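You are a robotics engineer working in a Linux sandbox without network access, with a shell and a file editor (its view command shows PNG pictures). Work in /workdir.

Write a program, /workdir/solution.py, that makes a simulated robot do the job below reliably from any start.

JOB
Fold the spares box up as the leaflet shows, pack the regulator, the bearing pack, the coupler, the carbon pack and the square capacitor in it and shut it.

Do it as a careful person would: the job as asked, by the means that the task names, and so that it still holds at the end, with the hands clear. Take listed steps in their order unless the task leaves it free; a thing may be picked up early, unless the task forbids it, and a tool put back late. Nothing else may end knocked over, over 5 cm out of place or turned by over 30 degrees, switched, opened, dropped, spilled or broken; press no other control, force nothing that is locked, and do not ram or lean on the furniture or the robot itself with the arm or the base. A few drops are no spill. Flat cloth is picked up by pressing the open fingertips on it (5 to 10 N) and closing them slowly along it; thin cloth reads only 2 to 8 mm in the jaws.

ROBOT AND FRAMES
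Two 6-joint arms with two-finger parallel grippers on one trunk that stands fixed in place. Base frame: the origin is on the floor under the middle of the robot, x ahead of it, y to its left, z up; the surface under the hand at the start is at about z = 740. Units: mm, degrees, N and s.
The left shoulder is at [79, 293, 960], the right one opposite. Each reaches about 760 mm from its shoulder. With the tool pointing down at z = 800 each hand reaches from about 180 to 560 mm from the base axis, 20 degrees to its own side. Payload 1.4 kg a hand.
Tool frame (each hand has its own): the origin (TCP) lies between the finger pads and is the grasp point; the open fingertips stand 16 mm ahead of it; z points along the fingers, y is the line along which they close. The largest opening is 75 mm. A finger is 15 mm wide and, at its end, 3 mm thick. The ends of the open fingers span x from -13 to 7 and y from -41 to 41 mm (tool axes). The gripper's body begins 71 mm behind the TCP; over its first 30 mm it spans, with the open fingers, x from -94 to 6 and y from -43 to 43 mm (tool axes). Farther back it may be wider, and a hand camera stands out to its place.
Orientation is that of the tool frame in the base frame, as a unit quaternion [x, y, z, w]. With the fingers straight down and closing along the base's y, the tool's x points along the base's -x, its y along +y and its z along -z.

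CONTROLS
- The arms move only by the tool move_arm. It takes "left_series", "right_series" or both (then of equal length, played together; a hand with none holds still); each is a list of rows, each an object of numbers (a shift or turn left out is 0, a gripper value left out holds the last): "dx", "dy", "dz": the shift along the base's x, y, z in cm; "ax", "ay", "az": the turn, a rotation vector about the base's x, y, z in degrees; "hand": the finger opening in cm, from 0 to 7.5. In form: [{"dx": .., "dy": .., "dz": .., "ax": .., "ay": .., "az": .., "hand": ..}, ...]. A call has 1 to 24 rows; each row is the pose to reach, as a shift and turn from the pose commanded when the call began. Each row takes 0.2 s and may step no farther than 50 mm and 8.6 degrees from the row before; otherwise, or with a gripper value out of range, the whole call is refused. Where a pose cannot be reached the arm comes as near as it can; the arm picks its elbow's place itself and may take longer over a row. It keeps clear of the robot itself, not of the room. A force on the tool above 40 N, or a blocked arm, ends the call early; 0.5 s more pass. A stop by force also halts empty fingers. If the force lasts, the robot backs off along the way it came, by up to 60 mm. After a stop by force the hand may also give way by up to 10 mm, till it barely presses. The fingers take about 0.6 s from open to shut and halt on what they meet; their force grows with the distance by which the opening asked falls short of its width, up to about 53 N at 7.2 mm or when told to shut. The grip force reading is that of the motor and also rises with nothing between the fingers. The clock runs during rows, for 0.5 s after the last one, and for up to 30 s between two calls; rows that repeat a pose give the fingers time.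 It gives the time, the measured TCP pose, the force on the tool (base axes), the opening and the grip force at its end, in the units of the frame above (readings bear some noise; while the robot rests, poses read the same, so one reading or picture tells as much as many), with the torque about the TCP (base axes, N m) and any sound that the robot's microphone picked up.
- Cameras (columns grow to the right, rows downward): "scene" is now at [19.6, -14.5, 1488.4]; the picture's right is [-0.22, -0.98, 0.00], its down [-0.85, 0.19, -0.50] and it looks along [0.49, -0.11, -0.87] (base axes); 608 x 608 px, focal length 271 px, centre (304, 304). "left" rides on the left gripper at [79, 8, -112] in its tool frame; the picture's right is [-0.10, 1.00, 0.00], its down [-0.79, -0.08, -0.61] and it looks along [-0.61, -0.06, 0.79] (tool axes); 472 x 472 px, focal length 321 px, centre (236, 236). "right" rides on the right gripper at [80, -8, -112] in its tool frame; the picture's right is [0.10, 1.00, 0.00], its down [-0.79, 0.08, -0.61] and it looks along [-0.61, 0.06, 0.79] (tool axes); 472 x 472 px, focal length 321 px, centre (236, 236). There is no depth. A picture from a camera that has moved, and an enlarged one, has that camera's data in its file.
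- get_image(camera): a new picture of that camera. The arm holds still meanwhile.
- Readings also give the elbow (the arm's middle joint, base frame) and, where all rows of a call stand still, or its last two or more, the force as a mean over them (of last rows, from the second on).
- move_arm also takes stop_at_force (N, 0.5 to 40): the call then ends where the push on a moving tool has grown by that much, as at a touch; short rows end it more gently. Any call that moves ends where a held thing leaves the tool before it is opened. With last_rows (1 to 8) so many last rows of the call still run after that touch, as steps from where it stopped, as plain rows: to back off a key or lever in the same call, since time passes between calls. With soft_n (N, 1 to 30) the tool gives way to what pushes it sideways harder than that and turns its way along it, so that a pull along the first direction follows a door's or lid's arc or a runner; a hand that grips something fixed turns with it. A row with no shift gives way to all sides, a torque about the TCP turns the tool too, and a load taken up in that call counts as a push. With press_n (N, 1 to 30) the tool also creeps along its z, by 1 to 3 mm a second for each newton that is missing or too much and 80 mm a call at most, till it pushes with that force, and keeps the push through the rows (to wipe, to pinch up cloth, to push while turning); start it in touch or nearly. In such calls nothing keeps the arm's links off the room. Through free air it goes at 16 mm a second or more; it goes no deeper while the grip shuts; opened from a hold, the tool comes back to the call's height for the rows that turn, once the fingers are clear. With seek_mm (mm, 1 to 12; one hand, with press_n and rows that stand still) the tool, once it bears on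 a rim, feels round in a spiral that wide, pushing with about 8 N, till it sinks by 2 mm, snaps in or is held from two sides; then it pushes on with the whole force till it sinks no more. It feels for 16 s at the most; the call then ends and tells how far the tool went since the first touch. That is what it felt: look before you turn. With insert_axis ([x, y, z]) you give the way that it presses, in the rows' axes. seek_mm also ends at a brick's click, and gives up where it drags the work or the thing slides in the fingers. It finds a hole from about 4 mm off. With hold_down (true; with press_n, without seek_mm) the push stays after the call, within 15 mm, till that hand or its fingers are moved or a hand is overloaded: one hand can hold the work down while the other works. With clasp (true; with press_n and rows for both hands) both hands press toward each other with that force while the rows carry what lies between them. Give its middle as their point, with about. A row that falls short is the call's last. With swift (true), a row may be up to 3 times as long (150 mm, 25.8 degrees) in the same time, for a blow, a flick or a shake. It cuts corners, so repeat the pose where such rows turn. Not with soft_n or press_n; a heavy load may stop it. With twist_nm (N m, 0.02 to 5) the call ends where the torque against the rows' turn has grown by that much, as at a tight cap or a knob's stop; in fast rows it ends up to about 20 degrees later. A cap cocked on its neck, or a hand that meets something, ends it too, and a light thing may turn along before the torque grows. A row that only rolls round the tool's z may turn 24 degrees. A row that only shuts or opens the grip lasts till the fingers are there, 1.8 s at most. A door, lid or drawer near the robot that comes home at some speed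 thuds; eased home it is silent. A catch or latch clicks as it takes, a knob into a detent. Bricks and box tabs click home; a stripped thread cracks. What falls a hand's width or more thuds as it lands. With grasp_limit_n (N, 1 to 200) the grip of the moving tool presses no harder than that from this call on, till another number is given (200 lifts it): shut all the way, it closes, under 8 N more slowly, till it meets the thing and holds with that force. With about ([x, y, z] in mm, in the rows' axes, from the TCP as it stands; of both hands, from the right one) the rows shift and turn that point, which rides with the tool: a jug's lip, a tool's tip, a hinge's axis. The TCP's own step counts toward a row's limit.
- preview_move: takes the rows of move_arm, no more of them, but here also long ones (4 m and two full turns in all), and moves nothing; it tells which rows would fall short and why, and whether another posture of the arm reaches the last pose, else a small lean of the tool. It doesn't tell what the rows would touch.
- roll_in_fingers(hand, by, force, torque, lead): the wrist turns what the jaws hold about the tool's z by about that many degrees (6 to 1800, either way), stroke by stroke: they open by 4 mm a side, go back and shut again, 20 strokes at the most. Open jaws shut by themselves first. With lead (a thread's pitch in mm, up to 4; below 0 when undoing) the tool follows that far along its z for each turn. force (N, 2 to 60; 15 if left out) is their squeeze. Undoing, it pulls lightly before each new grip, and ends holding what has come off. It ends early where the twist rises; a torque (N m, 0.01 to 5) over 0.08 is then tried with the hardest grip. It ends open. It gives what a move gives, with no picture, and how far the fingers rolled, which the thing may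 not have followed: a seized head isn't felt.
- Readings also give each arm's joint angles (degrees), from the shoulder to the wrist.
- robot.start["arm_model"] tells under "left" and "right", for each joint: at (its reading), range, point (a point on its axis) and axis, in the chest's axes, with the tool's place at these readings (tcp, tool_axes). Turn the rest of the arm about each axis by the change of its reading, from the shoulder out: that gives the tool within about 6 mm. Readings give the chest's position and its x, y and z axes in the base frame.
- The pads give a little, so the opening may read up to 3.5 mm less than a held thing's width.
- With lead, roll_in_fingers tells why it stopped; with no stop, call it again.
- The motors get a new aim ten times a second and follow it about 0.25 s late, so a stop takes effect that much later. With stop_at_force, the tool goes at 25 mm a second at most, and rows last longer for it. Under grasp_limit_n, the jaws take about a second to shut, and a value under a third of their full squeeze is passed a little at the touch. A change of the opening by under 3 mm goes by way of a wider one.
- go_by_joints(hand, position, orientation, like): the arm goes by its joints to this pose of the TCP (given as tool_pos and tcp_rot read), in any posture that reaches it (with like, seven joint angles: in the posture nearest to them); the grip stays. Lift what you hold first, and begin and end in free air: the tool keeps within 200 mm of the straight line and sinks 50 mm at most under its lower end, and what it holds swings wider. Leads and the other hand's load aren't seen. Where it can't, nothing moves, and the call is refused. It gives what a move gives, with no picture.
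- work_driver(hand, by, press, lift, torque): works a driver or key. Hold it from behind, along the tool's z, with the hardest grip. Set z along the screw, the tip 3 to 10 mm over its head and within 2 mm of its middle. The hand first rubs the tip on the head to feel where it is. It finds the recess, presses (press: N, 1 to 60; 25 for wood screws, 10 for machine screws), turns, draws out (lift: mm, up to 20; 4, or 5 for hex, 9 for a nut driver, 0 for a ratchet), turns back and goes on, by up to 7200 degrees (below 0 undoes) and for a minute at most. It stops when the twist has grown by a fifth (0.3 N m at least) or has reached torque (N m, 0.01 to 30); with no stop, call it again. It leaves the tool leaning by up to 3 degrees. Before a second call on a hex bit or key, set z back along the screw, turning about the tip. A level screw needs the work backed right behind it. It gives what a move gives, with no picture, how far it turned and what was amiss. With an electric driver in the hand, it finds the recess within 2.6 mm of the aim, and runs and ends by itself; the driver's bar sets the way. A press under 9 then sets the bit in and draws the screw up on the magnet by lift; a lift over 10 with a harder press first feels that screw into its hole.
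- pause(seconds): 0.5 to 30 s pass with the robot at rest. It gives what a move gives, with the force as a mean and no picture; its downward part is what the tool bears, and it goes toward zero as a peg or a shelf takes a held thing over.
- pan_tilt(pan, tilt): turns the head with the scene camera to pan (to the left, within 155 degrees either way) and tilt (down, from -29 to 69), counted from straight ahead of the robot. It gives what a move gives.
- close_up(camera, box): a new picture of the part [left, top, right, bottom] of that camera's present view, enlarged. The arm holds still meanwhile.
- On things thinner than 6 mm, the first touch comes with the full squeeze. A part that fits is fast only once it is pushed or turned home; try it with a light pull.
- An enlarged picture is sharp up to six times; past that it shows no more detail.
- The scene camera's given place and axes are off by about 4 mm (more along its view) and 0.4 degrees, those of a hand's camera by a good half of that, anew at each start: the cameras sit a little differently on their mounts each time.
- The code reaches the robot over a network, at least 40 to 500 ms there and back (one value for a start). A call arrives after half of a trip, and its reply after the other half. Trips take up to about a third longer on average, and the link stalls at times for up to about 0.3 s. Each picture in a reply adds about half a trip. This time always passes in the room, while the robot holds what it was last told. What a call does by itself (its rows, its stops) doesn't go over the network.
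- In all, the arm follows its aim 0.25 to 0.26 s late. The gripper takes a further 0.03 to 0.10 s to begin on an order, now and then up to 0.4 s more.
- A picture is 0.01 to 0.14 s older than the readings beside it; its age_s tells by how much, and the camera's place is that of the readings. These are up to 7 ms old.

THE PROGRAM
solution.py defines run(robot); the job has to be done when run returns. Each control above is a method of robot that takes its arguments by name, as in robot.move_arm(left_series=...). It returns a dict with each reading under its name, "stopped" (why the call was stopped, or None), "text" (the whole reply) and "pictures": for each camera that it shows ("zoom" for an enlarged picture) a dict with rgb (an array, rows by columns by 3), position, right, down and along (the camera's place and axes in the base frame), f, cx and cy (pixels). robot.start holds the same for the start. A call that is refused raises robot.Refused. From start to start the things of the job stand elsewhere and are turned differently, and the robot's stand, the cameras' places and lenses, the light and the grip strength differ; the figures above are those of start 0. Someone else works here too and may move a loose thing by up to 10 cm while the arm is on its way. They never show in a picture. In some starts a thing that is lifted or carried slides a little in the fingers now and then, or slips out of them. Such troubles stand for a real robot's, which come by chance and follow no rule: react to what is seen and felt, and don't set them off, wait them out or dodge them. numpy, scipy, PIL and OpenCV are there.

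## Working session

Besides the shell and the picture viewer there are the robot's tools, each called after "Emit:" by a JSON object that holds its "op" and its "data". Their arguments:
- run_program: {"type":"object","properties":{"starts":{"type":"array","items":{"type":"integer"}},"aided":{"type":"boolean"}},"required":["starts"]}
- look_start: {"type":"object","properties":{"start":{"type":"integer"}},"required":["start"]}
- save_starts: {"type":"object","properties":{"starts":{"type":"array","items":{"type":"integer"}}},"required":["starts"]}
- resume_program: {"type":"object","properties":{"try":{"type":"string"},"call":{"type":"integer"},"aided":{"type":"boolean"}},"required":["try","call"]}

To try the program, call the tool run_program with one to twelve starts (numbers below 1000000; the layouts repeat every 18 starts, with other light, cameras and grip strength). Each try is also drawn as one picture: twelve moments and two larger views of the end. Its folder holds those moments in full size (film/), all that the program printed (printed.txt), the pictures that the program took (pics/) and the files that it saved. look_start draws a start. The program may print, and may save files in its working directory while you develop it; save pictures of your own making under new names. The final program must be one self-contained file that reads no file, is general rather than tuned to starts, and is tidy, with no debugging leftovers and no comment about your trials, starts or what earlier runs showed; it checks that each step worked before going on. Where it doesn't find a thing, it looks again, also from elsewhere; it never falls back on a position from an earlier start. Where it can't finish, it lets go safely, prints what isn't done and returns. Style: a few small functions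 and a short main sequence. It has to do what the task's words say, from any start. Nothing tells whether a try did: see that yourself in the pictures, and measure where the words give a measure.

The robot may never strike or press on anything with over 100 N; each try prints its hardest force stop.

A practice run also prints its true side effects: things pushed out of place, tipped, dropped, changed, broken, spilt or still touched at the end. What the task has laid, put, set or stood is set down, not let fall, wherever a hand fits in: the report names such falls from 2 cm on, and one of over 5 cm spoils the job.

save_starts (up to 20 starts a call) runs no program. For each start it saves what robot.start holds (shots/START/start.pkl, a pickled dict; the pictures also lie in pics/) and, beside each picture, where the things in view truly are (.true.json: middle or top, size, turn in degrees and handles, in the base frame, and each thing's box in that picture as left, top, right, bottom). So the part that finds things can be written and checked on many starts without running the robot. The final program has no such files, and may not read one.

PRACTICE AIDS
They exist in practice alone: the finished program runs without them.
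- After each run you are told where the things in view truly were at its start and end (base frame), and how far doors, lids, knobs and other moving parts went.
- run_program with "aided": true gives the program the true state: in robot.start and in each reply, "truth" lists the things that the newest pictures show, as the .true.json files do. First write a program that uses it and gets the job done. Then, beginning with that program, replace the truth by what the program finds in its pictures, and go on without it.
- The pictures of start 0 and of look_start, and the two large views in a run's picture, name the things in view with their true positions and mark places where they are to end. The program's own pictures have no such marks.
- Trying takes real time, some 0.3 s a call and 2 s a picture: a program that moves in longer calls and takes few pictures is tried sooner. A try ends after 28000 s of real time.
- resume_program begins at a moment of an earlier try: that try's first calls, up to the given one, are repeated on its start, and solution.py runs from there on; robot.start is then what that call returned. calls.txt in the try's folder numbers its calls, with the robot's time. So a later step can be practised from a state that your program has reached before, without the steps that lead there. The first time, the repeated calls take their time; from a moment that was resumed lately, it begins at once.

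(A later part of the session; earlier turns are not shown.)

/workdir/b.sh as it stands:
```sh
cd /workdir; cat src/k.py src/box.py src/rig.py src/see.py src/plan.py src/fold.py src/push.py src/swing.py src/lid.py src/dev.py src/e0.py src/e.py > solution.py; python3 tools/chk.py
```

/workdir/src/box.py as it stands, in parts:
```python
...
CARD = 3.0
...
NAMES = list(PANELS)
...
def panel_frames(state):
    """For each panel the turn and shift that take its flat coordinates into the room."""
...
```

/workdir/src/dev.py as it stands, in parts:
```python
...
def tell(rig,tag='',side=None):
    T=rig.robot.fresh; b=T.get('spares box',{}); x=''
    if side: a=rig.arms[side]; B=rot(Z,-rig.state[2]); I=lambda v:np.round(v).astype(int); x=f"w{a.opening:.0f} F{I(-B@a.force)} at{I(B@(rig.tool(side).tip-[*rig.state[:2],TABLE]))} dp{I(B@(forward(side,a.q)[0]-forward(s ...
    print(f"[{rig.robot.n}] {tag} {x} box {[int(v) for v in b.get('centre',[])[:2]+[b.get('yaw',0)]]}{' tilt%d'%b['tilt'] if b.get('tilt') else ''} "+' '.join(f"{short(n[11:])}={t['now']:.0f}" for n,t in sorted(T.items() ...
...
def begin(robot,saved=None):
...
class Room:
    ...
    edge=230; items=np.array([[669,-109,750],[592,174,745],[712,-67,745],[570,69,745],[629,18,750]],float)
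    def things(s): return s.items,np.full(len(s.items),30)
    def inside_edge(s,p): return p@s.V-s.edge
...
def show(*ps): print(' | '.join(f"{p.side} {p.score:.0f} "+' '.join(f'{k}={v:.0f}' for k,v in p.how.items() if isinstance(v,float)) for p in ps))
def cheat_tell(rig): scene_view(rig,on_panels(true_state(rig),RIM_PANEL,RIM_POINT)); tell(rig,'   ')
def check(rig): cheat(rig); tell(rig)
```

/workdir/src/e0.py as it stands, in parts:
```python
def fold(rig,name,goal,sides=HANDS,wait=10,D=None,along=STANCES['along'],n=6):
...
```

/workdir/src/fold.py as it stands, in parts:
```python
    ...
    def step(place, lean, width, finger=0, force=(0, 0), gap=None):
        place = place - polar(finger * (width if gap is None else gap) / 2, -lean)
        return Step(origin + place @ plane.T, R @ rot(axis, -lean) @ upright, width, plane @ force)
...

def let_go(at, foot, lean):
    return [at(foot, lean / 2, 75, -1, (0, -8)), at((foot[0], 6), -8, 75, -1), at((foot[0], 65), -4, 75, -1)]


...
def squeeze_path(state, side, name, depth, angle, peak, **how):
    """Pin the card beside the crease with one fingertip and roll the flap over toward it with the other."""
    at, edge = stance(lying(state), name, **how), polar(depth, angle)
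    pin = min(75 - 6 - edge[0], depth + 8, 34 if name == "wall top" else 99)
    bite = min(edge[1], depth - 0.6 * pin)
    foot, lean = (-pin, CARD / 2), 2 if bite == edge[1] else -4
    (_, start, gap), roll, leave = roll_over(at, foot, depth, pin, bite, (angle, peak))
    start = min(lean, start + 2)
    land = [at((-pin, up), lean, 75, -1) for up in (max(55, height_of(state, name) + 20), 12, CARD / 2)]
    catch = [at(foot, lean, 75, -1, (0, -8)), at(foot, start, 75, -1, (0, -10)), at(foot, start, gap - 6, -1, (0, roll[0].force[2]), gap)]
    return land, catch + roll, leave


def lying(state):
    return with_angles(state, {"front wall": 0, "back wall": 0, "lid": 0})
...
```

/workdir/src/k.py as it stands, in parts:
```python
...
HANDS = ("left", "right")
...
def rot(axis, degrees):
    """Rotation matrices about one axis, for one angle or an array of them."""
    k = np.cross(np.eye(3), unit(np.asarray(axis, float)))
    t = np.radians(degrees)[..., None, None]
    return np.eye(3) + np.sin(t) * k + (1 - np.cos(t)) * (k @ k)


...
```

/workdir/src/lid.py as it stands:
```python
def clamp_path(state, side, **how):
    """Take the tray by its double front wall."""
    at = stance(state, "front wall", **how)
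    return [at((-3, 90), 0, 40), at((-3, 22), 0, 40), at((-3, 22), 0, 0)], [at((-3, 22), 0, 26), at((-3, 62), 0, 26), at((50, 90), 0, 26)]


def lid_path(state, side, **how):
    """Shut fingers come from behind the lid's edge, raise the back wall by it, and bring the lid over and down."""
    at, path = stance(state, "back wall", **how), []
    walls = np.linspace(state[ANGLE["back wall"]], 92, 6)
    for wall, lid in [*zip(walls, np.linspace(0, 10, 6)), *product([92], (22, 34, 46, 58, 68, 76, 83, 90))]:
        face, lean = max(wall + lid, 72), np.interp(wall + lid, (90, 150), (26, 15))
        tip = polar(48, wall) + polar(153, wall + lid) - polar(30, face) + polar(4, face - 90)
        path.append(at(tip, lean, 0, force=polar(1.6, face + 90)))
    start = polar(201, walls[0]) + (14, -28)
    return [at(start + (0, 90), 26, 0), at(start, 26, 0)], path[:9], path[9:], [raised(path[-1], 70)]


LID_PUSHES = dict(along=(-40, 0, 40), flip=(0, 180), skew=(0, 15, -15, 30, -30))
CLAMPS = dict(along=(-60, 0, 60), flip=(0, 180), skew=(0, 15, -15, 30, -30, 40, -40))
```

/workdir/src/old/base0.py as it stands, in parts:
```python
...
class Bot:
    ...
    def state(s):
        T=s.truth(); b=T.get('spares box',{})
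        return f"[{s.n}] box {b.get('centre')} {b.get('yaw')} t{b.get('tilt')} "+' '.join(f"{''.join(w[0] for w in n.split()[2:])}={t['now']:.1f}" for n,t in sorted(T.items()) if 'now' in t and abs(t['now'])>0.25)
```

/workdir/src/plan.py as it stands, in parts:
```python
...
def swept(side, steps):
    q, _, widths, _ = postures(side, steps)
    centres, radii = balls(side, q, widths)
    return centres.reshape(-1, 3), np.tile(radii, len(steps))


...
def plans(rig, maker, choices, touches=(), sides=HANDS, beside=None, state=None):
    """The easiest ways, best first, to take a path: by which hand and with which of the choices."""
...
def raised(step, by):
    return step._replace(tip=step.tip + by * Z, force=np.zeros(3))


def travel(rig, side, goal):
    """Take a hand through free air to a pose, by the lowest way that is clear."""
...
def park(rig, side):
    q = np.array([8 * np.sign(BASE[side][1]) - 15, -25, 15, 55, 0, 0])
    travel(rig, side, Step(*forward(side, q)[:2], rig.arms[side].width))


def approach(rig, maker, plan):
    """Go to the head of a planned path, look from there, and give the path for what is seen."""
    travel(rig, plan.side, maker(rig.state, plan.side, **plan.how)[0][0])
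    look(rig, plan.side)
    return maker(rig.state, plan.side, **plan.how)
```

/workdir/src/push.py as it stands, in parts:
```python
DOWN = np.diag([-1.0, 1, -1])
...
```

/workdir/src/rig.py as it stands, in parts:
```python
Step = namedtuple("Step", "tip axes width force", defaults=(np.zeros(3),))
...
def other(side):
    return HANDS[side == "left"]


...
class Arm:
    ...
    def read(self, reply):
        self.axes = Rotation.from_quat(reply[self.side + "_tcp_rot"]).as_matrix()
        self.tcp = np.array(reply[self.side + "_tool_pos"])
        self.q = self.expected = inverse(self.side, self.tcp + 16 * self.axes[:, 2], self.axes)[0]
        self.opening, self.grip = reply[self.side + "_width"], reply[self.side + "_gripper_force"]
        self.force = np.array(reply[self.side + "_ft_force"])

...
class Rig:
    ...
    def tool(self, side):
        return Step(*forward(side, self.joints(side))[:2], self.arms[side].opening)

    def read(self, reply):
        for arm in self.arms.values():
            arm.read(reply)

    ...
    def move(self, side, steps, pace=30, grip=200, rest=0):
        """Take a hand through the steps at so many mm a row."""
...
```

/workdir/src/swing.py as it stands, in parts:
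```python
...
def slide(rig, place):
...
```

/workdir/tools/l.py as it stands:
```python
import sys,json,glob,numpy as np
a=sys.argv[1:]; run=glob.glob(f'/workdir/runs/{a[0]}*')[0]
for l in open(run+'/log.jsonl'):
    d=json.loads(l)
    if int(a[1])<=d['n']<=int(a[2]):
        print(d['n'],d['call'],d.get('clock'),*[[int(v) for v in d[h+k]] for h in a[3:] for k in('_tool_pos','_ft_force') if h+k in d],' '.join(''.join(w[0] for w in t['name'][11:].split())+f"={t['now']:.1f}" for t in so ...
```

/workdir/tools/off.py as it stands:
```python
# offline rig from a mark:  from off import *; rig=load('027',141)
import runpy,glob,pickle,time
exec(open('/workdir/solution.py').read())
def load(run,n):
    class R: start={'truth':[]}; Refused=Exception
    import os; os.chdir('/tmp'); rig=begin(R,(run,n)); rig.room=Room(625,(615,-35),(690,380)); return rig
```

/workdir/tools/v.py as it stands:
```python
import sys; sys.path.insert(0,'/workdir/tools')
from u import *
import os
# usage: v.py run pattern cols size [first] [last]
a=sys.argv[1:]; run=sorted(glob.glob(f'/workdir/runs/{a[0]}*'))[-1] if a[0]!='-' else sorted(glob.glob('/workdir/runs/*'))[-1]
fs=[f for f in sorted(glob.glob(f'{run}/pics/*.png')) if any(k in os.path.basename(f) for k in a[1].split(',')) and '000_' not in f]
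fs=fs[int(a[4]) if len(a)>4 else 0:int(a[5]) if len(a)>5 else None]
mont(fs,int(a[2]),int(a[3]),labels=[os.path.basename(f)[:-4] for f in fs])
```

```bash
cd /workdir && ls runs/058*/pics/*.png | head -20; python3 tools/v.py 058 zoom,scene,left,right 4 400 0 8; python3 tools/l.py 058 474 485 left
```

```text
runs/058_start12/pics/544_zoom.png
runs/058_start12/pics/546_left.png
runs/058_start12/pics/549_right.png
runs/058_start12/pics/559_zoom.png
runs/058_start12/pics/561_zoom.png
runs/058_start12/pics/562_left.png
runs/058_start12/pics/564_left.png
runs/058_start12/pics/566_left.png
runs/058_start12/pics/568_left.png
runs/058_start12/pics/570_left.png
runs/058_start12/pics/572_left.png
runs/058_start12/pics/574_left.png
runs/058_start12/pics/576_left.png
runs/058_start12/pics/577_zoom.png
runs/058_start12/pics/579_left.png
runs/058_start12/pics/580_zoom.png
474 move_arm 1301.8 [363, 86, 778] [0, 0, 4] fw=89.8 iw=99.1 llw=66.8 lf=95.2 rfe=89.6 rlw=89.6 rs=90.0 wt=81.4
475 move_arm 1303.2 [363, 86, 778] [0, 1, 4] fw=89.9 iw=99.1 llw=66.8 lf=95.2 rfe=89.6 rlw=89.6 rs=90.0 wt=81.4
476 move_arm 1305.2 [364, 88, 778] [-1, 0, 5] fw=90.4 iw=99.1 llw=66.8 lf=95.2 rfe=89.9 rlw=89.6 rs=90.0 wt=81.4
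477 move_arm 1307.2 [364, 88, 778] [-1, 1, 4] fw=90.4 iw=99.0 llw=66.8 l=4.6 lf=95.2 rfe=89.9 rlw=89.6 rs=90.0 wt=81.4
478 move_arm 1309.2 [364, 88, 778] [0, 1, 3] fw=90.4 iw=99.0 llw=66.8 l=7.9 lf=95.2 rfe=89.9 rlw=89.6 rs=90.0 wt=81.4
479 move_arm 1311.0 [364, 88, 778] [0, 0, 4] fw=90.4 iw=99.0 llw=66.8 l=8.4 lf=95.2 rfe=89.9 rlw=89.6 rs=90.0 wt=81.4
480 move_arm 1312.8 [364, 88, 778] [0, 0, 4] fw=90.4 iw=99.0 llw=66.8 l=12.5 lf=95.2 rfe=89.9 rlw=89.6 rs=90.0 wt=81.4
481 move_arm 1314.1 [364, 88, 778] [-1, 1, 3] fw=90.4 iw=99.0 llw=66.8 l=24.2 lf=95.2 rfe=89.9 rlw=89.6 rs=90.0 wt=81.5
482 move_arm 1315.5 [364, 88, 778] [0, 1, 4] fw=90.2 iw=99.0 llw=66.8 l=32.1 lf=94.7 rfe=89.8 rlw=89.6 rs=90.0 wt=81.5
483 close_up None fw=90.2 iw=99.0 llw=66.8 l=32.1 lf=94.7 rfe=89.8 rlw=89.6 rs=90.0 wt=81.5
484 move_arm 1318.7 [376, 138, 845] [5, -5, -3] 
485 close_up None 
```

View /workdir/view/a.png

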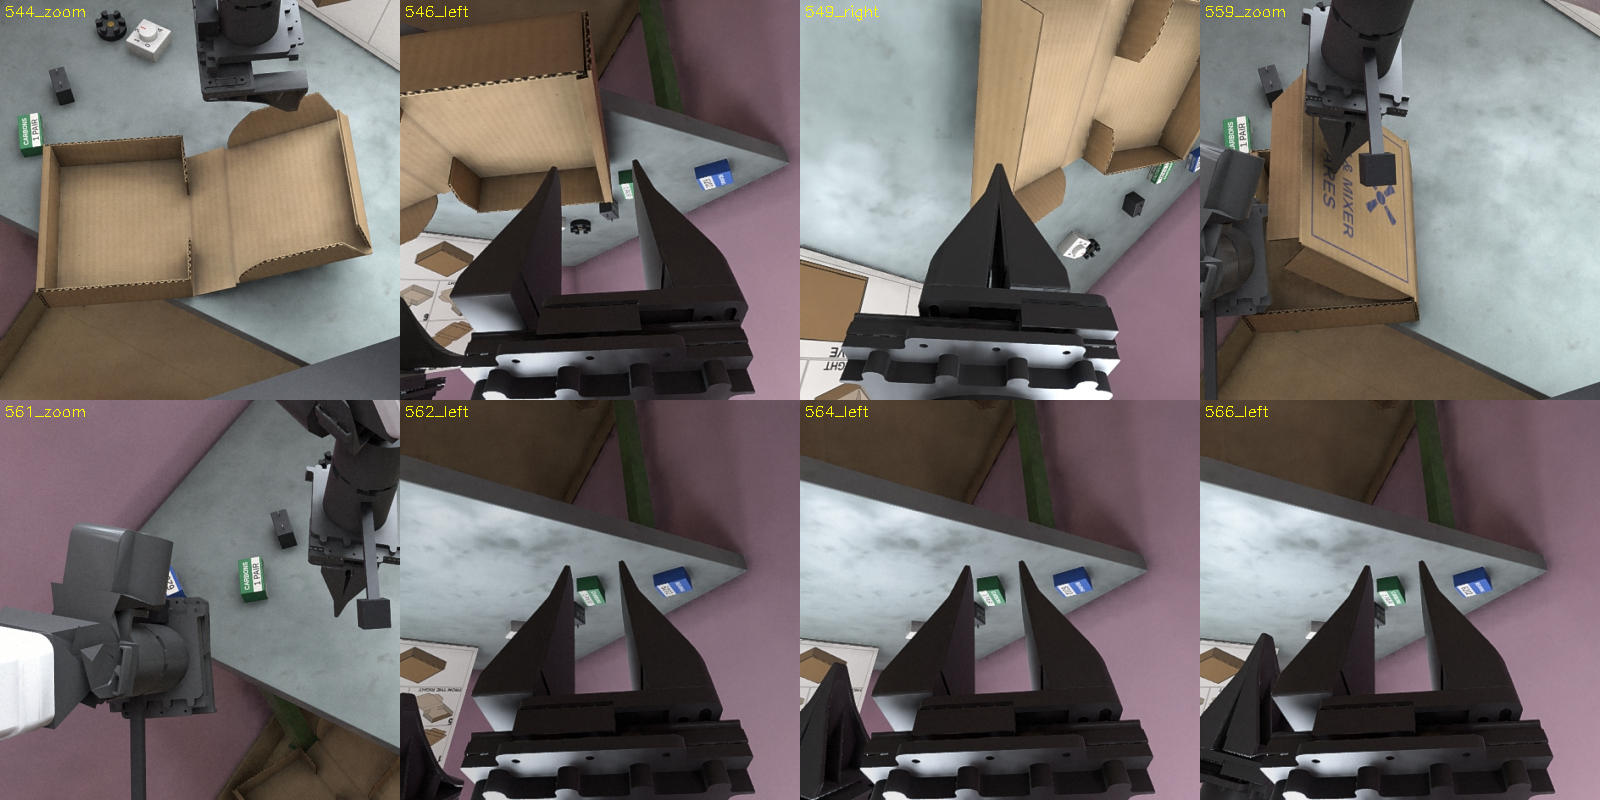

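```bash
cd /workdir
sed -i 's/(22, 34, 46, 58, 68, 76, 83, 90)/(22, 34, 45, 57, 66, 72, 77, 83, 90)/; s/at((-3, 22), 0, 26), at((-3, 62), 0, 26), at((50, 90), 0, 26)/at((-1, 26), 0, 20), at((-1, 60), 0, 20), at((60, 80), 0, 20)/; s/at((-3, 22), 0, 40), at((-3, 22), 0, 0)/at((-3, 26), 0, 40), at((-3, 26), 0, 0)/' src/lid.py
cat > src/e.py <<'EOF'
def run(robot):
    rig=begin(robot,('056',466)); rig.room=Room(625,(615,-35),(690,380))
    try:
        rig.move('right',[raised(rig.tool('right')._replace(width=75),70)],15); check(rig)
        slide(rig,np.array([450,-55,168.]))
        work=plans(rig,lid_path,LID_PUSHES,NAMES,['right'])[0]
        c,r=swept('right',lid_path(rig.state,'right',**work.how)[1])
        hold=plans(rig,clamp_path,CLAMPS,NAMES,['left'],(c,r+5))[0]
        show(work,hold); park(rig,'right')
        take,drop=approach(rig,clamp_path,hold); rig.move('left',take,12,grip=25,rest=3); tell(rig,'held','left')
        a,b,c,d=approach(rig,lid_path,work); rig.move('right',a,15)
        rig.move('right',b,10); tell(rig,'up','right')
        cheat_tell(rig)
        rig.move('left',drop,8); cheat_tell(rig); rig.robot.get_image(camera='left')
        for s in c: rig.move('right',[s],8); tell(rig,'down','right'); rig.robot.get_image(camera='left'); tell(rig)
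        rig.move('right',[c[-1]._replace(force=-8*Z)],8,rest=5); tell(rig,'press','right'); rig.robot.get_image(camera='left'); cheat_tell(rig)
        rig.move('right',d,12); rig.robot.get_image(camera='left'); check(rig)
    except Trouble as e: print(e)
EOF
sh b.sh
```

```text
(no output)
```

Emit:
{"op": "resume_program", "data": {"try": "056_start12", "call": 466, "aided": true}}

```text
start 12: the program ran to its end; ended at 1358 s after 40 calls; force stops 0; side effects: spares box lid is still touched; picture: runs/059_start12/film.png
truly, at the start (base frame, mm): spares box middle [421.0, -156.0, 741.0], turned 153.0 degrees; regulator middle [669.0, -109.0, 756.0], turned -48.0 degrees; spares box inside top [420.0, -157.0, 743.0], turned 153.0 degrees; bearing pack middle [592.0, 174.0, 749.0], turned 11.0 degrees; coupler middle [712.0, -67.0, 750.0], turned 134.0 degrees; carbon pack middle [556.0, 54.0, 750.0], turned 9.0 degrees; square capacitor middle [629.0, 18.0, 757.0], turned -178.0 degrees; spares box back wall middle [373.0, -250.0, 741.0], turned to -0.0 degrees (shut 90.0, open 0.0); spares box left back ear middle [476.0, -302.0, 741.0], turned to 0.0 degrees (shut 90.0, open 0.0); spares box lid middle [327.0, -339.0, 741.0], turned to 0.0 degrees (shut 90.0, open 0.0); spares box right back ear middle [270.0, -197.0, 741.0], turned to 0.0 degrees (shut 90.0, open 0.0); spares box left side middle [524.0, -209.0, 741.0], turned to 0.0 degrees (shut 90.0, open 0.0); spares box right side middle [318.0, -103.0, 741.0], turned to 0.0 degrees (shut 90.0, open 0.0); spares box left lid wing middle [419.0, -390.0, 741.0], turned to 0.0 degrees (shut 90.0, open 0.0); spares box right lid wing middle [232.0, -294.0, 741.0], turned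 to 0.0 degrees (shut 90.0, open 0.0); spares box front wall middle [469.0, -62.0, 741.0], turned to -0.0 degrees (shut 90.0, open 0.0)
truly, at the end (base frame, mm): spares box middle [465.0, -8.0, 741.0], turned 167.0 degrees; regulator middle [669.0, -109.0, 756.0], turned -48.0 degrees; spares box inside top [465.0, -10.0, 743.0], turned 167.0 degrees; bearing pack middle [592.0, 174.0, 749.0], turned 11.0 degrees; carbon pack middle [570.0, 69.0, 750.0], turned -8.0 degrees; square capacitor middle [629.0, 18.0, 757.0], turned -178.0 degrees; spares box lid middle [460.0, -33.0, 833.0], turned to 62.8 degrees (shut 90.0, open 0.0); spares box lid flap middle [476.0, 37.0, 859.0], turned to 96.4 degrees (shut 90.0, open 0.0); spares box right front ear middle [422.0, 82.0, 766.0], turned to 89.6 degrees (shut 90.0, open 0.0); spares box right lid wing middle [378.0, -1.0, 820.0], turned to 89.6 degrees (shut 90.0, open 0.0); spares box wall top middle [483.0, 68.0, 790.0], turned to 81.9 degrees (shut 90.0, open 0.0); spares box front wall middle [484.0, 71.0, 766.0], turned to 89.5 degrees (shut 90.0, open 0.0); spares box inner wall middle [482.0, 64.0, 767.0], turned to 97.1 degrees (shut 90.0, open 0.0); spares box right side middle [376.0, 12.0, 766.0], turned to 90.0 degrees (shut 90.0, open 0.0); spares box left lid wing middle [563.0, -54.0, 834.0], turned to 2.3 degrees (shut 90.0, open 0.0); spares box back wall middle [446.0, -91.0, 765.0], turned to 82.3 degrees (shut 90.0, open 0.0)
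truly, parts that move: spares box back wall turns from 90 (shut) to 0 (open) degrees: -0 at the start, -0 to 90.7 on the way, 82.3 at the end; spares box left back ear turns from 90 (shut) to 0 (open) degrees: 0 at the start, 0 to 87.7 on the way, 87.6 at the end; spares box lid turns from 90 (shut) to 0 (open) degrees: 0 at the start, -1.2 to 89.4 on the way, 62.8 at the end; spares box right back ear turns from 90 (shut) to 0 (open) degrees: 0 at the start, 0 to 88.2 on the way, 88.2 at the end; spares box left side turns from 90 (shut) to 0 (open) degrees: 0 at the start, 0 to 89.8 on the way, 89.8 at the end; spares box right side turns from 90 (shut) to 0 (open) degrees: 0 at the start, 0 to 90 on the way, 90 at the end; spares box left lid wing turns from 90 (shut) to 0 (open) degrees: 0 at the start, 0 to 66.9 on the way, 2.3 at the end; spares box right lid wing turns from 90 (shut) to 0 (open) degrees: 0 at the start, 0 to 89.6 on the way, 89.6 at the end
[468]   box [413, -5, 166] bw=22 lbe=88 llw=67 ls=90 l=-1 lf=95 rbe=88 rlw=90
left 20 along=0 flip=180 skew=0
[475]   box [449, -56, 168] fw=90 iw=98 rs=90 wt=81
right 20 along=0 flip=180 skew=0 | left 13 along=-60 flip=0 skew=-30
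[479] held w9 F[-1 -1 -4] at[ 62 -80  29] dp[ 2 -2 -2] box [449, -56, 168] rfe=90
[484] up w0 F[-11 -11  -1] at[  2  -1 140] dp[2 6 4] box [453, -50, 169] llw=66 l=42 lf=111
[485]      box [453, -50, 169] 
[487]      box [453, -45, 169] bw=90 llw=61 lf=97 wt=82
[489] down w0 F[-10 -10  -2] at[  1 -25 121] dp[ 1 -1  5] box [460, -17, 168] llw=53 l=46
[490]   box [460, -17, 168] 
[491] down w0 F[-10 -10  -6] at[  1 -34 110] dp[ 1 -1 11] box [461, -17, 168] llw=37 l=54
[492]   box [461, -17, 168] llw=35 l=56
[493] down w0 F[-7 -6 -5] at[  1 -44  91] dp[ 1 -6  4] box [461, -17, 168] l=68
[494]   box [461, -17, 168] 
[495] down w0 F[-2 -1 -6] at[  0 -46  80] dp[ 0 -6  3] box [461, -17, 168] l=75
[496]   box [461, -17, 168] 
[497] down w0 F[ 0  0 -7] at[ -1 -46  68] dp[-1 -4  4] box [461, -18, 168] l=82
[498]   box [461, -18, 168] 
[499] down w0 F[-1  0 -8] at[ -2 -47  57] dp[-2 -4  8] box [461, -18, 168] iw=97 l=89
[500]   box [461, -18, 168] 
[501] press w0 F[ -1   0 -12] at[ -1 -46  56] dp[-1 -3  6] box [461, -19, 168] 
[503]      box [461, -19, 168] 
[506]   box [465, -8, 167] llw=2 l=63
```

```bash
cd /workdir && python3 tools/v.py 059 zoom,left 4 380 4 16; python3 tools/l.py 059 484 506
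```

```text
484 move_arm 1336.2 fw=90.0 iw=98.7 llw=65.7 l=42.4 lf=110.7 rfe=89.6 rlw=89.6 rs=90.0 wt=81.8
485 close_up None fw=90.0 iw=98.7 llw=65.0 l=42.5 lf=110.8 rfe=89.6 rlw=89.6 rs=90.0 wt=81.8
486 move_arm 1340.4 bw=90.5 fw=89.5 iw=97.2 llw=60.8 l=43.2 lf=97.0 rfe=89.6 rlw=89.6 wt=81.9
487 close_up None bw=90.5 fw=89.5 iw=97.2 llw=60.6 l=43.2 lf=97.0 rfe=89.6 rlw=89.6 wt=81.9
488 get_image None bw=90.5 fw=89.5 iw=97.2 llw=60.4 l=43.2 lf=97.0 rfe=89.6 rlw=89.6 wt=81.9
489 move_arm 1342.8 bw=90.5 fw=89.5 iw=97.2 llw=53.2 l=46.2 lf=96.7 rfe=89.6 rlw=89.6 wt=81.9
490 get_image None bw=90.5 fw=89.5 iw=97.2 llw=52.7 l=46.4 lf=96.7 rfe=89.6 rlw=89.6 wt=81.9
491 move_arm 1344.6 bw=90.7 fw=89.4 iw=97.2 llw=36.9 l=54.5 lf=96.7 rfe=89.6 rlw=89.6 wt=81.9
492 get_image None bw=90.7 fw=89.4 iw=97.2 llw=35.3 l=55.6 lf=96.7 rfe=89.6 rlw=89.6 wt=81.9
493 move_arm 1346.3 bw=90.7 fw=89.5 iw=97.2 l=67.8 lf=96.7 rfe=89.6 rlw=89.6 rs=90.0 wt=81.9
494 get_image None bw=90.7 fw=89.5 iw=97.2 l=68.4 lf=96.7 rfe=89.6 rlw=89.6 rs=90.0 wt=81.9
495 move_arm 1347.9 bw=90.7 fw=89.5 iw=97.2 l=74.9 lf=97.0 rfe=89.6 rlw=89.6 rs=90.0 wt=81.9
496 get_image None bw=90.6 fw=89.5 iw=97.2 l=75.2 lf=97.0 rfe=89.6 rlw=89.6 rs=90.0 wt=81.9
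497 move_arm 1349.5 bw=90.6 fw=89.5 iw=97.2 l=82.2 lf=96.6 rfe=89.6 rlw=89.6 rs=90.0 wt=81.9
498 get_image None bw=90.6 fw=89.5 iw=97.2 l=82.6 lf=96.6 rfe=89.6 rlw=89.6 rs=90.0 wt=81.9
499 move_arm 1351.1 bw=90.6 fw=89.5 iw=97.1 l=89.1 lf=96.5 rfe=89.6 rlw=89.6 rs=90.0 wt=81.9
500 get_image None bw=90.6 fw=89.5 iw=97.1 l=89.4 lf=96.5 rfe=89.6 rlw=89.6 rs=90.0 wt=81.9
501 move_arm 1353.7 bw=90.6 fw=89.5 iw=97.1 l=89.4 lf=96.5 rfe=89.6 rlw=89.6 rs=90.0 wt=81.9
502 get_image None bw=90.6 fw=89.5 iw=97.1 l=89.4 lf=96.5 rfe=89.6 rlw=89.6 rs=90.0 wt=81.9
503 close_up None bw=90.6 fw=89.5 iw=97.1 l=89.4 lf=96.5 rfe=89.6 rlw=89.6 rs=90.0 wt=81.9
504 move_arm 1356.9 fw=89.5 iw=97.1 llw=2.3 l=63.0 lf=96.4 rfe=89.6 rlw=89.6 rs=90.0 wt=81.9
505 get_image None fw=89.5 iw=97.1 llw=2.3 l=62.8 lf=96.4 rfe=89.6 rlw=89.6 rs=90.0 wt=81.9
506 close_up None fw=89.5 iw=97.1 llw=2.3 l=62.8 lf=96.4 rfe=89.6 rlw=89.6 rs=90.0 wt=81.9
```

View /workdir/view/a.png

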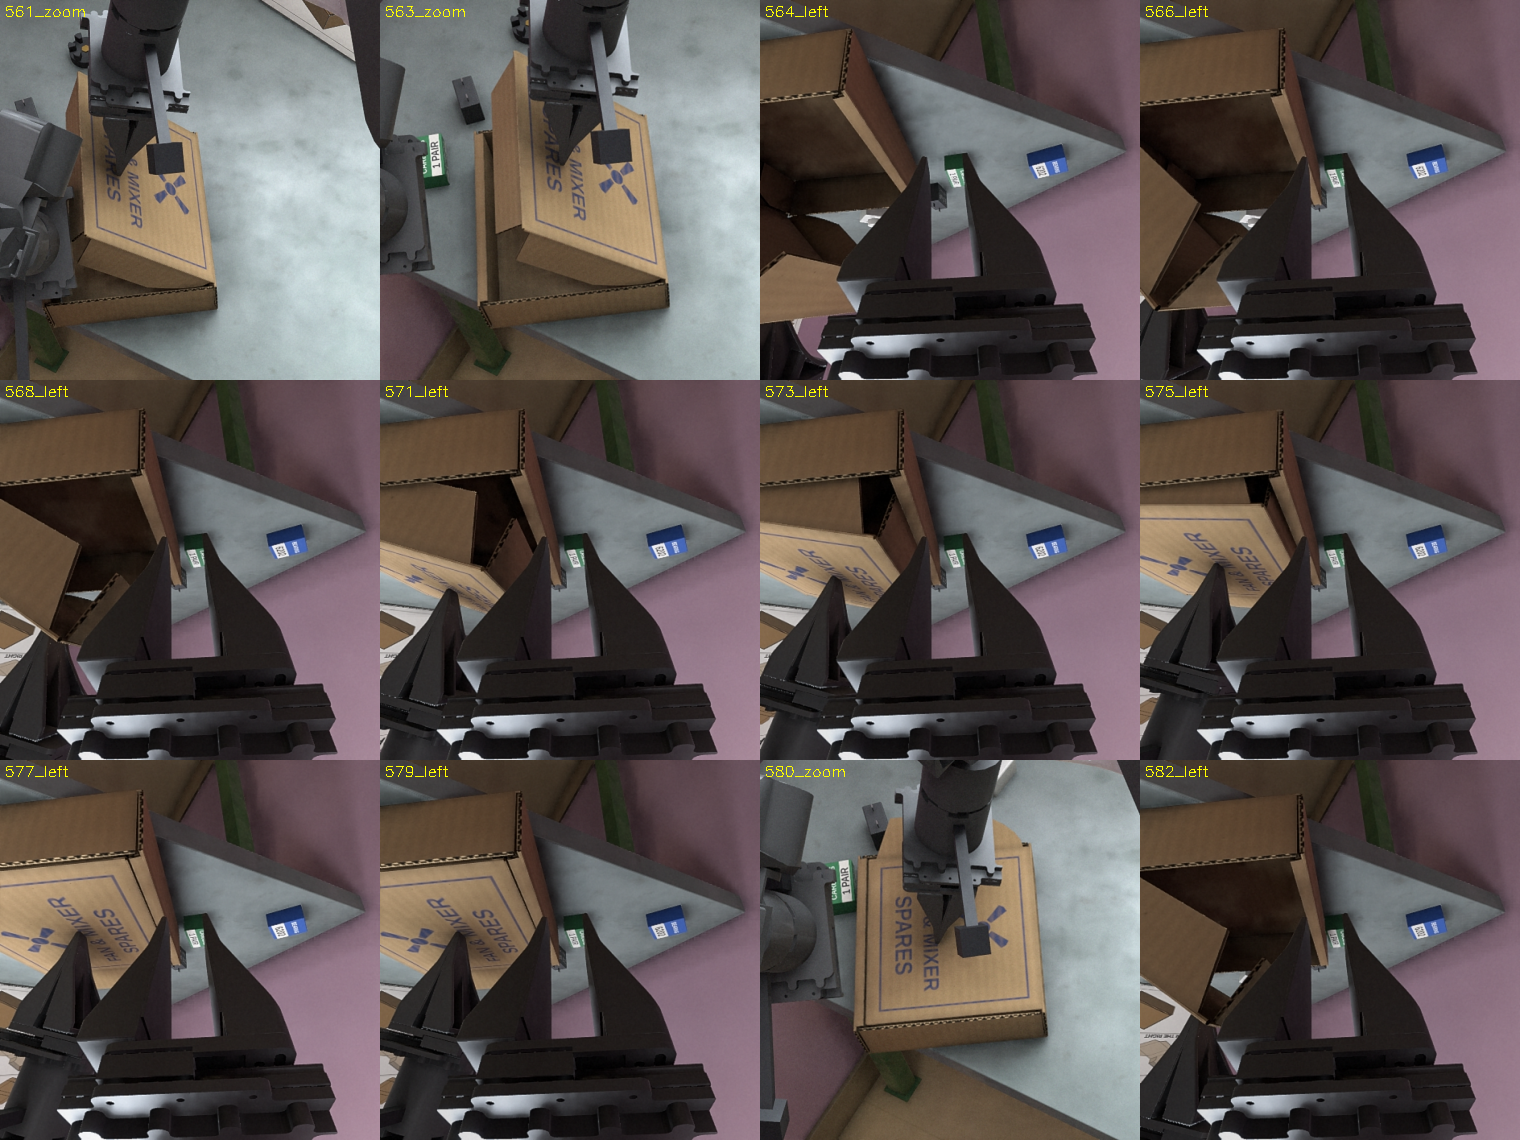

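```bash
cd /workdir
python3 - <<'EOF'
import re
s=open('/workdir/src/fold.py').read()
s=s.replace('''def let_go(at, foot, lean):
    return [at(foot, lean / 2, 75, -1, (0, -8)), at((foot[0], 6), -8, 75, -1), at((foot[0], 65), -4, 75, -1)]''','''def let_go(at, foot, lean):
    return [at(foot, lean / 2, 75, -1, (0, -8)), at((foot[0], 6), -8, 75, -1), at((foot[0], 65), -4, 75, -1)]''')
s=s.replace('''    return land, catch + roll, leave


def lying''','''    return land, catch + roll, leave + [raised(leave[-1], 70 * ("lid" in name))]


def lying''')
open('/workdir/src/fold.py','w').write(s)
s=open('/workdir/src/e.py').read()
s=s.replace("        slide(rig","        fold(rig,'left lid wing',97,n=1,along=(-15,15))\n        slide(rig")
s=s.replace("rig.move('right',d,12); rig.robot","rig.robot.pause(seconds=10); rig.move('right',[raised(d[0],60)],12); rig.robot")
open('/workdir/src/e.py','w').write(s)
EOF
sh b.sh
```

```text
(no output)
```

Emit:
{"op": "resume_program", "data": {"try": "056_start12", "call": 466, "aided": true}}

```text
start 12: the program ran to its end; ended at 1404 s after 49 calls; force stops 0; side effects: none; picture: runs/060_start12/film.png
truly, at the start (base frame, mm): spares box middle [421.0, -156.0, 741.0], turned 153.0 degrees; regulator middle [669.0, -109.0, 756.0], turned -48.0 degrees; spares box inside top [420.0, -157.0, 743.0], turned 153.0 degrees; bearing pack middle [592.0, 174.0, 749.0], turned 11.0 degrees; coupler middle [712.0, -67.0, 750.0], turned 134.0 degrees; carbon pack middle [556.0, 54.0, 750.0], turned 9.0 degrees; square capacitor middle [629.0, 18.0, 757.0], turned -178.0 degrees; spares box back wall middle [373.0, -250.0, 741.0], turned to -0.0 degrees (shut 90.0, open 0.0); spares box left back ear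 middle [476.0, -302.0, 741.0], turned to 0.0 degrees (shut 90.0, open 0.0); spares box lid middle [327.0, -339.0, 741.0], turned to 0.0 degrees (shut 90.0, open 0.0); spares box right back ear middle [270.0, -197.0, 741.0], turned to 0.0 degrees (shut 90.0, open 0.0); spares box left side middle [524.0, -209.0, 741.0], turned to 0.0 degrees (shut 90.0, open 0.0); spares box right side middle [318.0, -103.0, 741.0], turned to 0.0 degrees (shut 90.0, open 0.0); spares box left lid wing middle [419.0, -390.0, 741.0], turned to 0.0 degrees (shut 90.0, open 0.0); spares box right lid wing middle [232.0, -294.0, 741.0], turned to 0.0 degrees (shut 90.0, open 0.0); spares box front wall middle [469.0, -62.0, 741.0], turned to -0.0 degrees (shut 90.0, open 0.0)
truly, at the end (base frame, mm): spares box middle [460.0, -35.0, 741.0], turned 167.0 degrees; regulator middle [669.0, -109.0, 756.0], turned -48.0 degrees; spares box inside top [460.0, -37.0, 743.0], turned 167.0 degrees; bearing pack middle [592.0, 174.0, 749.0], turned 11.0 degrees; carbon pack middle [570.0, 69.0, 750.0], turned -7.0 degrees; square capacitor middle [629.0, 18.0, 757.0], turned -178.0 degrees; spares box lid flap middle [449.0, -84.0, 918.0], turned to 96.5 degrees (shut 90.0, open 0.0); spares box right front ear middle [417.0, 55.0, 766.0], turned to 89.6 degrees (shut 90.0, open 0.0); spares box wall top middle [478.0, 41.0, 790.0], turned to 81.7 degrees (shut 90.0, open 0.0); spares box front wall middle [478.0, 45.0, 766.0], turned to 89.5 degrees (shut 90.0, open 0.0); spares box inner wall middle [477.0, 38.0, 767.0], turned to 97.4 degrees (shut 90.0, open 0.0); spares box lid middle [441.0, -123.0, 852.0], turned to 55.6 degrees (shut 90.0, open 0.0); spares box right lid wing middle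 [360.0, -86.0, 850.0], turned to 89.6 degrees (shut 90.0, open 0.0); spares box right side middle [371.0, -15.0, 766.0], turned to 89.9 degrees (shut 90.0, open 0.0); spares box left lid wing middle [530.0, -124.0, 850.0], turned to 88.2 degrees (shut 90.0, open 0.0); spares box left side middle [550.0, -55.0, 766.0], turned to 89.7 degrees (shut 90.0, open 0.0)
truly, parts that move: spares box back wall turns from 90 (shut) to 0 (open) degrees: -0 at the start, -0 to 90.5 on the way, 90.5 at the end; spares box left back ear turns from 90 (shut) to 0 (open) degrees: 0 at the start, 0 to 87.7 on the way, 87.6 at the end; spares box lid turns from 90 (shut) to 0 (open) degrees: 0 at the start, -1.3 to 92.2 on the way, 55.6 at the end; spares box right back ear turns from 90 (shut) to 0 (open) degrees: 0 at the start, 0 to 88.2 on the way, 88.2 at the end; spares box left side turns from 90 (shut) to 0 (open) degrees: 0 at the start, 0 to 89.8 on the way, 89.7 at the end; spares box right side turns from 90 (shut) to 0 (open) degrees: 0 at the start, 0 to 90 on the way, 89.9 at the end; spares box left lid wing turns from 90 (shut) to 0 (open) degrees: 0 at the start, 0 to 148.2 on the way, 88.2 at the end; spares box right lid wing turns from 90 (shut) to 0 (open) degrees: 0 at the start, 0 to 89.6 on the way, 89.6 at the end
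[468]   box [413, -5, 166] bw=22 lbe=88 llw=67 ls=90 l=-1 lf=95 rbe=88 rlw=90
right 19 along=-15 flip=180 skew=0
miss 1.4 [473] cmdw 22 g0 w22 F[ -1  -2 -14] at[-54 205   9] dp[-7 -1  1] box [411, -11, 166] tilt22 llw=148 l=0 rs=90
[476]       box [413, -5, 166] llw=88 l=-1
left 20 along=0 flip=180 skew=0
[483]   box [447, -55, 167] fw=90 iw=98 wt=81
right 20 along=0 flip=180 skew=0 | left 13 along=-60 flip=0 skew=-30
[487] held w9 F[ 0 -1 -4] at[ 60 -80  29] dp[ 0 -2 -1] box [447, -55, 167] iw=99 rfe=90
[492] up w0 F[-10 -10   0] at[  4  -4 135] dp[ 4  3 -1] box [452, -49, 168] l=46 lf=112
[493]      box [452, -49, 168] 
[495]      box [453, -48, 169] bw=90 iw=97 lf=97
[497] down w0 F[-10  -9   0] at[  4 -22 114] dp[ 4  2 -2] box [453, -46, 169] l=59
[498]   box [453, -46, 169] 
[499] down w0 F[-2 -3 -3] at[  2 -34  97] dp[ 2 -1 -2] box [456, -43, 168] l=69
[500]   box [458, -42, 168] 
[501] down w0 F[-2 -3 -4] at[ -1 -39  88] dp[-1 -2  1] box [458, -42, 168] l=73
[502]   box [458, -42, 168] l=74
[503] down w0 F[-1  0 -5] at[ -1 -42  77] dp[-1 -2  0] box [458, -42, 168] l=80
[504]   box [458, -42, 168] 
[505] down w0 F[ 1 -1 -4] at[  0 -43  59] dp[ 0  0 -5] box [458, -42, 168] lfe=90 l=89
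[506]   box [458, -42, 168] 
[507] down w0 F[ 2 -2 -7] at[  0 -43  53] dp[0 0 4] box [458, -42, 168] l=92
[508]   box [458, -42, 168] 
[509] press w0 F[ -4  -3 -12] at[  0 -42  52] dp[0 1 2] box [458, -42, 168] 
[511]      box [458, -42, 168] 
[515]   box [460, -35, 167] l=56
```

```bash
cd /workdir
cat > src/pack.py <<'EOF'


# The parts in their order: length, width and height, and their places in the box.
SIZES = {"regulator": (44, 44, 32), "bearing pack": (40, 40, 18), "coupler": (40, 40, 21),
         "carbon pack": (50, 28, 20), "square capacitor": (38, 20, 34)}
BERTHS = dict(zip(SIZES, [(-46, 38), (-48, -34), (4, 0), (46, -36), (49, 40)]))
Part = namedtuple("Part", "centre yaw size")


def reach_path(state, side, part, lean, turn):
    """Open jaws come down on both sides of a part."""
    axes = rot(Z, part.yaw + turn) @ rot(Y, -lean) @ DOWN
    tip = part.centre + 9 * axes[..., 2] * (1, 1, 0) + (max(7, part.size[2] - 20) - part.size[2] / 2) * Z
    low = Step(tip + np.multiply.outer(np.abs(lean) / 12, Z), axes, 75)
    return [raised(low, 85), raised(low, 40), low],


LEANS = (-15, 0, 12, 22, 30, 37, 43, 48, 52)
TURNS = np.add.outer((0, 90, 180, 270), (0, -8, 8)).ravel()


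def plan_carry(rig, name, goals):
    """The easiest way to take a part up and to set it down nearly level at one of some places."""
    found, part = [], rig.room.parts.pop(name)
    turns = dict(turn=range(0, 360, 20) if name == "coupler" else TURNS)
    for side, lean in product(HANDS, LEANS):
        take = partial(reach_path, part=part, lean=lean)
        pick = plans(rig, take, turns, sides=[side])[0]
        for goal, tilt in product(goals if pick.score > -15 else [], (0, 10, 20)):
            put = partial(reach_path, part=part._replace(centre=goal + part.size[2] / 2 * Z, yaw=rig.state[2]), lean=lean - tilt)
            place = plans(rig, put, dict(turn=TURNS), sides=[side])[0]
            found.append((min(pick.score, place.score) - tilt / 4 - abs(lean - 15) / 20, take, pick, put, place))
    rig.room.parts[name] = part
    return max(found, key=lambda way: way[0])


def carry(rig, name, goals):
    score, take, pick, put, place = plan_carry(rig, name, goals)
    print(name, round(score), take.keywords['lean'], put.keywords['lean'], end=' '); show(pick, place)
    side, arm = pick.side, rig.arms[pick.side]
    rig.room.parts.pop(name)
    park(rig, other(side))
    down, = approach(rig, take, pick)
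    rig.move(side, down, 12)
    rig.move(side, [down[-1]._replace(width=0)], grip=18, rest=4)
    f0=arm.force[2]
    rig.move(side, [down[0]._replace(width=0)], 20, grip=18)
    width = arm.opening
    down, = put(rig.state, side, **place.how)
    travel(rig, side, down[0]._replace(width=0))
    rig.move(side, [step._replace(width=0) for step in down], 10, grip=18)
    tell(rig, f'w{width}', side)
    rig.move(side, [step._replace(width=width + 10) for step in down[:1:-1] * 3 + down[::-1]], 12)
    rig.room.parts[name] = put.keywords["part"]
EOF
python3 - <<'EOF'
s=open('/workdir/src/dev.py').read()
s=s.replace("    def things(s): return s.items,np.full(len(s.items),30)","""    parts=None
    def things(s):
        if s.parts is None: return s.items,np.full(len(s.items),30)
        return np.array([p.centre for p in s.parts.values()]),np.array([np.hypot(*p.size[:2])/2-4 for p in s.parts.values()])""")
s+='''
def true_parts(rig):
    rig.robot.get_image(camera='scene'); T=rig.robot.T
    rig.room.parts={n:Part(np.array(T[n]['centre'],float),T[n]['yaw'],SIZES[n]) for n in SIZES if n in T}
'''
open('/workdir/src/dev.py','w').write(s)
EOF
sed -i 's#src/lid.py#src/lid.py src/pack.py#' b.sh
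cat > src/e.py <<'EOF'
def run(robot):
    rig=begin(robot,('056',430)); rig.room=Room(625,(615,-35),(690,380))
    try:
        rig.move('right',[raised(rig.tool('right')._replace(width=75),70)],15); check(rig)
        fold(rig,'left lid wing',92,n=3,along=(-15,15))
        slide(rig,np.array([450,-65,168.]))
        park(rig,'left'); true_parts(rig)
        for n in SIZES:
            R,t=panel_frames(rig.state)['floor']
            carry(rig,n,[t+R@(*BERTHS[n],CARD/2)])
        park(rig,'left'); park(rig,'right'); true_parts(rig); check(rig); R,t=panel_frames(rig.state)['floor']
        for n,p in rig.room.parts.items(): print(n,(p.centre-t)@R,p.yaw)
        park(rig,'left')
    except Trouble as e: print(e)
EOF
sh b.sh
cat > /tmp/t.py <<'EOF'
exec(open('/workdir/tools/off.py').read()); rig=load('060',482)
rig.state[:3]=450,-65,168
P={'regulator':(669,-109,756,-48),'bearing pack':(592,174,749,11),'coupler':(712,-67,750,134),'carbon pack':(570,69,750,-7),'square capacitor':(629,18,757,-178)}
rig.room.parts={n:Part(np.array(p[:3],float),p[3],SIZES[n]) for n,p in P.items()}
R,t=panel_frames(rig.state)['floor']
for n in SIZES:
    t0=time.time();score,take,pick,put,place=plan_carry(rig,n,[t+R@(*BERTHS[n],CARD/2)])
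    print(n, round(score), take.keywords['lean'], put.keywords['lean'],round(time.time()-t0,1), end=' '); show(pick, place); rig.room.parts[n]=put.keywords['part']
EOF
python3 /tmp/t.py; python3 -c "
import json;print(json.load(open('/workdir/shots/12/pics/000_scene.true.json')) if 0 else '')"; ls shots/12 shots/12/pics
```

```text
regulator 1 52 52 0.1 right 20 turn=90 | right 3 turn=262
bearing pack 2 43 43 0.2 left 20 turn=0 | left 3 turn=90
coupler -5 52 52 0.1 right -3 turn=240 | right 14 turn=180
carbon pack 3 30 30 0.2 left 19 turn=8 | left 4 turn=98
square capacitor -2 43 43 0.2 left 5 turn=172 | left -0 turn=180

shots/12:
pics
start.pkl

shots/12/pics:
000_left.json
000_left.png
000_left.true.json
000_right.json
000_right.png
000_right.true.json
000_scene.json
000_scene.png
000_scene.true.json
```

```bash
cd /workdir && python3 - <<'EOF'
s=open('/workdir/src/pack.py').read()
s=s.replace("part, lean, turn):","part, lean, spare, turn):").replace("axes, 75)","axes, max(part.size[:2]) + spare)")
s=s.replace("part=part, lean=lean)","part=part, lean=lean, spare=25)").replace("lean=lean - tilt)","lean=lean - tilt, spare=0)")
s=s.replace("min(pick.score, place.score) - tilt / 4 - abs(lean - 15) / 20","min(pick.score, place.score, 8) - tilt / 5 - abs(lean - 15) / 8")
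open('/workdir/src/pack.py','w').write(s)
EOF
sh b.sh; python3 /tmp/t.py; python3 -c "
import json
T=json.load(open('/workdir/shots/12/pics/000_scene.true.json'))
T=T if isinstance(T,list) else T.get('things',T)
for t in T:
    if not t['name'].startswith('spares box ') or 'inside' in t['name']: print(t)"
```

```text
regulator 4 43 43 0.2 right 10 turn=82 | right 14 turn=262
bearing pack 6 30 30 0.2 left 20 turn=0 | left 9 turn=188
coupler -7 52 52 0.1 right -3 turn=240 | right 18 turn=172
carbon pack 6 30 30 0.2 left 19 turn=8 | left 9 turn=98
square capacitor 3 52 52 0.1 left 9 turn=172 | left 10 turn=172
{'name': 'spares box', 'centre': [421.0, -156.0, 741.0], 'size': [183.0, 163.0, 3.0], 'yaw': 153.0, 'tilt': 0, 'foot_top_z': [740.0, 743.0], 'box': [278, 265, 330, 315]}
{'name': 'regulator', 'centre': [669.0, -109.0, 756.0], 'size': [44.0, 44.0, 32.0], 'yaw': -48.0, 'tilt': 0, 'foot_top_z': [740.0, 772.0], 'box': [267, 233, 282, 247]}
{'name': 'spares box inside', 'top': [420.0, -157.0, 743.0], 'size': [156.0, 126.0], 'yaw': 153.0}
{'name': 'bearing pack', 'centre': [592.0, 174.0, 749.0], 'size': [40.0, 40.0, 18.0], 'yaw': 11.0, 'tilt': 0, 'foot_top_z': [740.0, 758.0]}
{'name': 'coupler', 'centre': [712.0, -67.0, 750.0], 'size': [40.0, 40.0, 21.0], 'yaw': 134.0, 'tilt': 0, 'foot_top_z': [740.0, 761.0], 'box': [257, 229, 267, 240]}
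{'name': 'carbon pack', 'centre': [556.0, 54.0, 750.0], 'size': [50.0, 28.0, 20.0], 'yaw': 9.0, 'tilt': 0, 'foot_top_z': [740.0, 760.0], 'box': [234, 265, 247, 281]}
{'name': 'square capacitor', 'centre': [629.0, 18.0, 757.0], 'size': [38.0, 20.0, 34.0], 'yaw': -178.0, 'tilt': 0, 'foot_top_z': [740.0, 774.0], 'box': [241, 248, 250, 261]}
```

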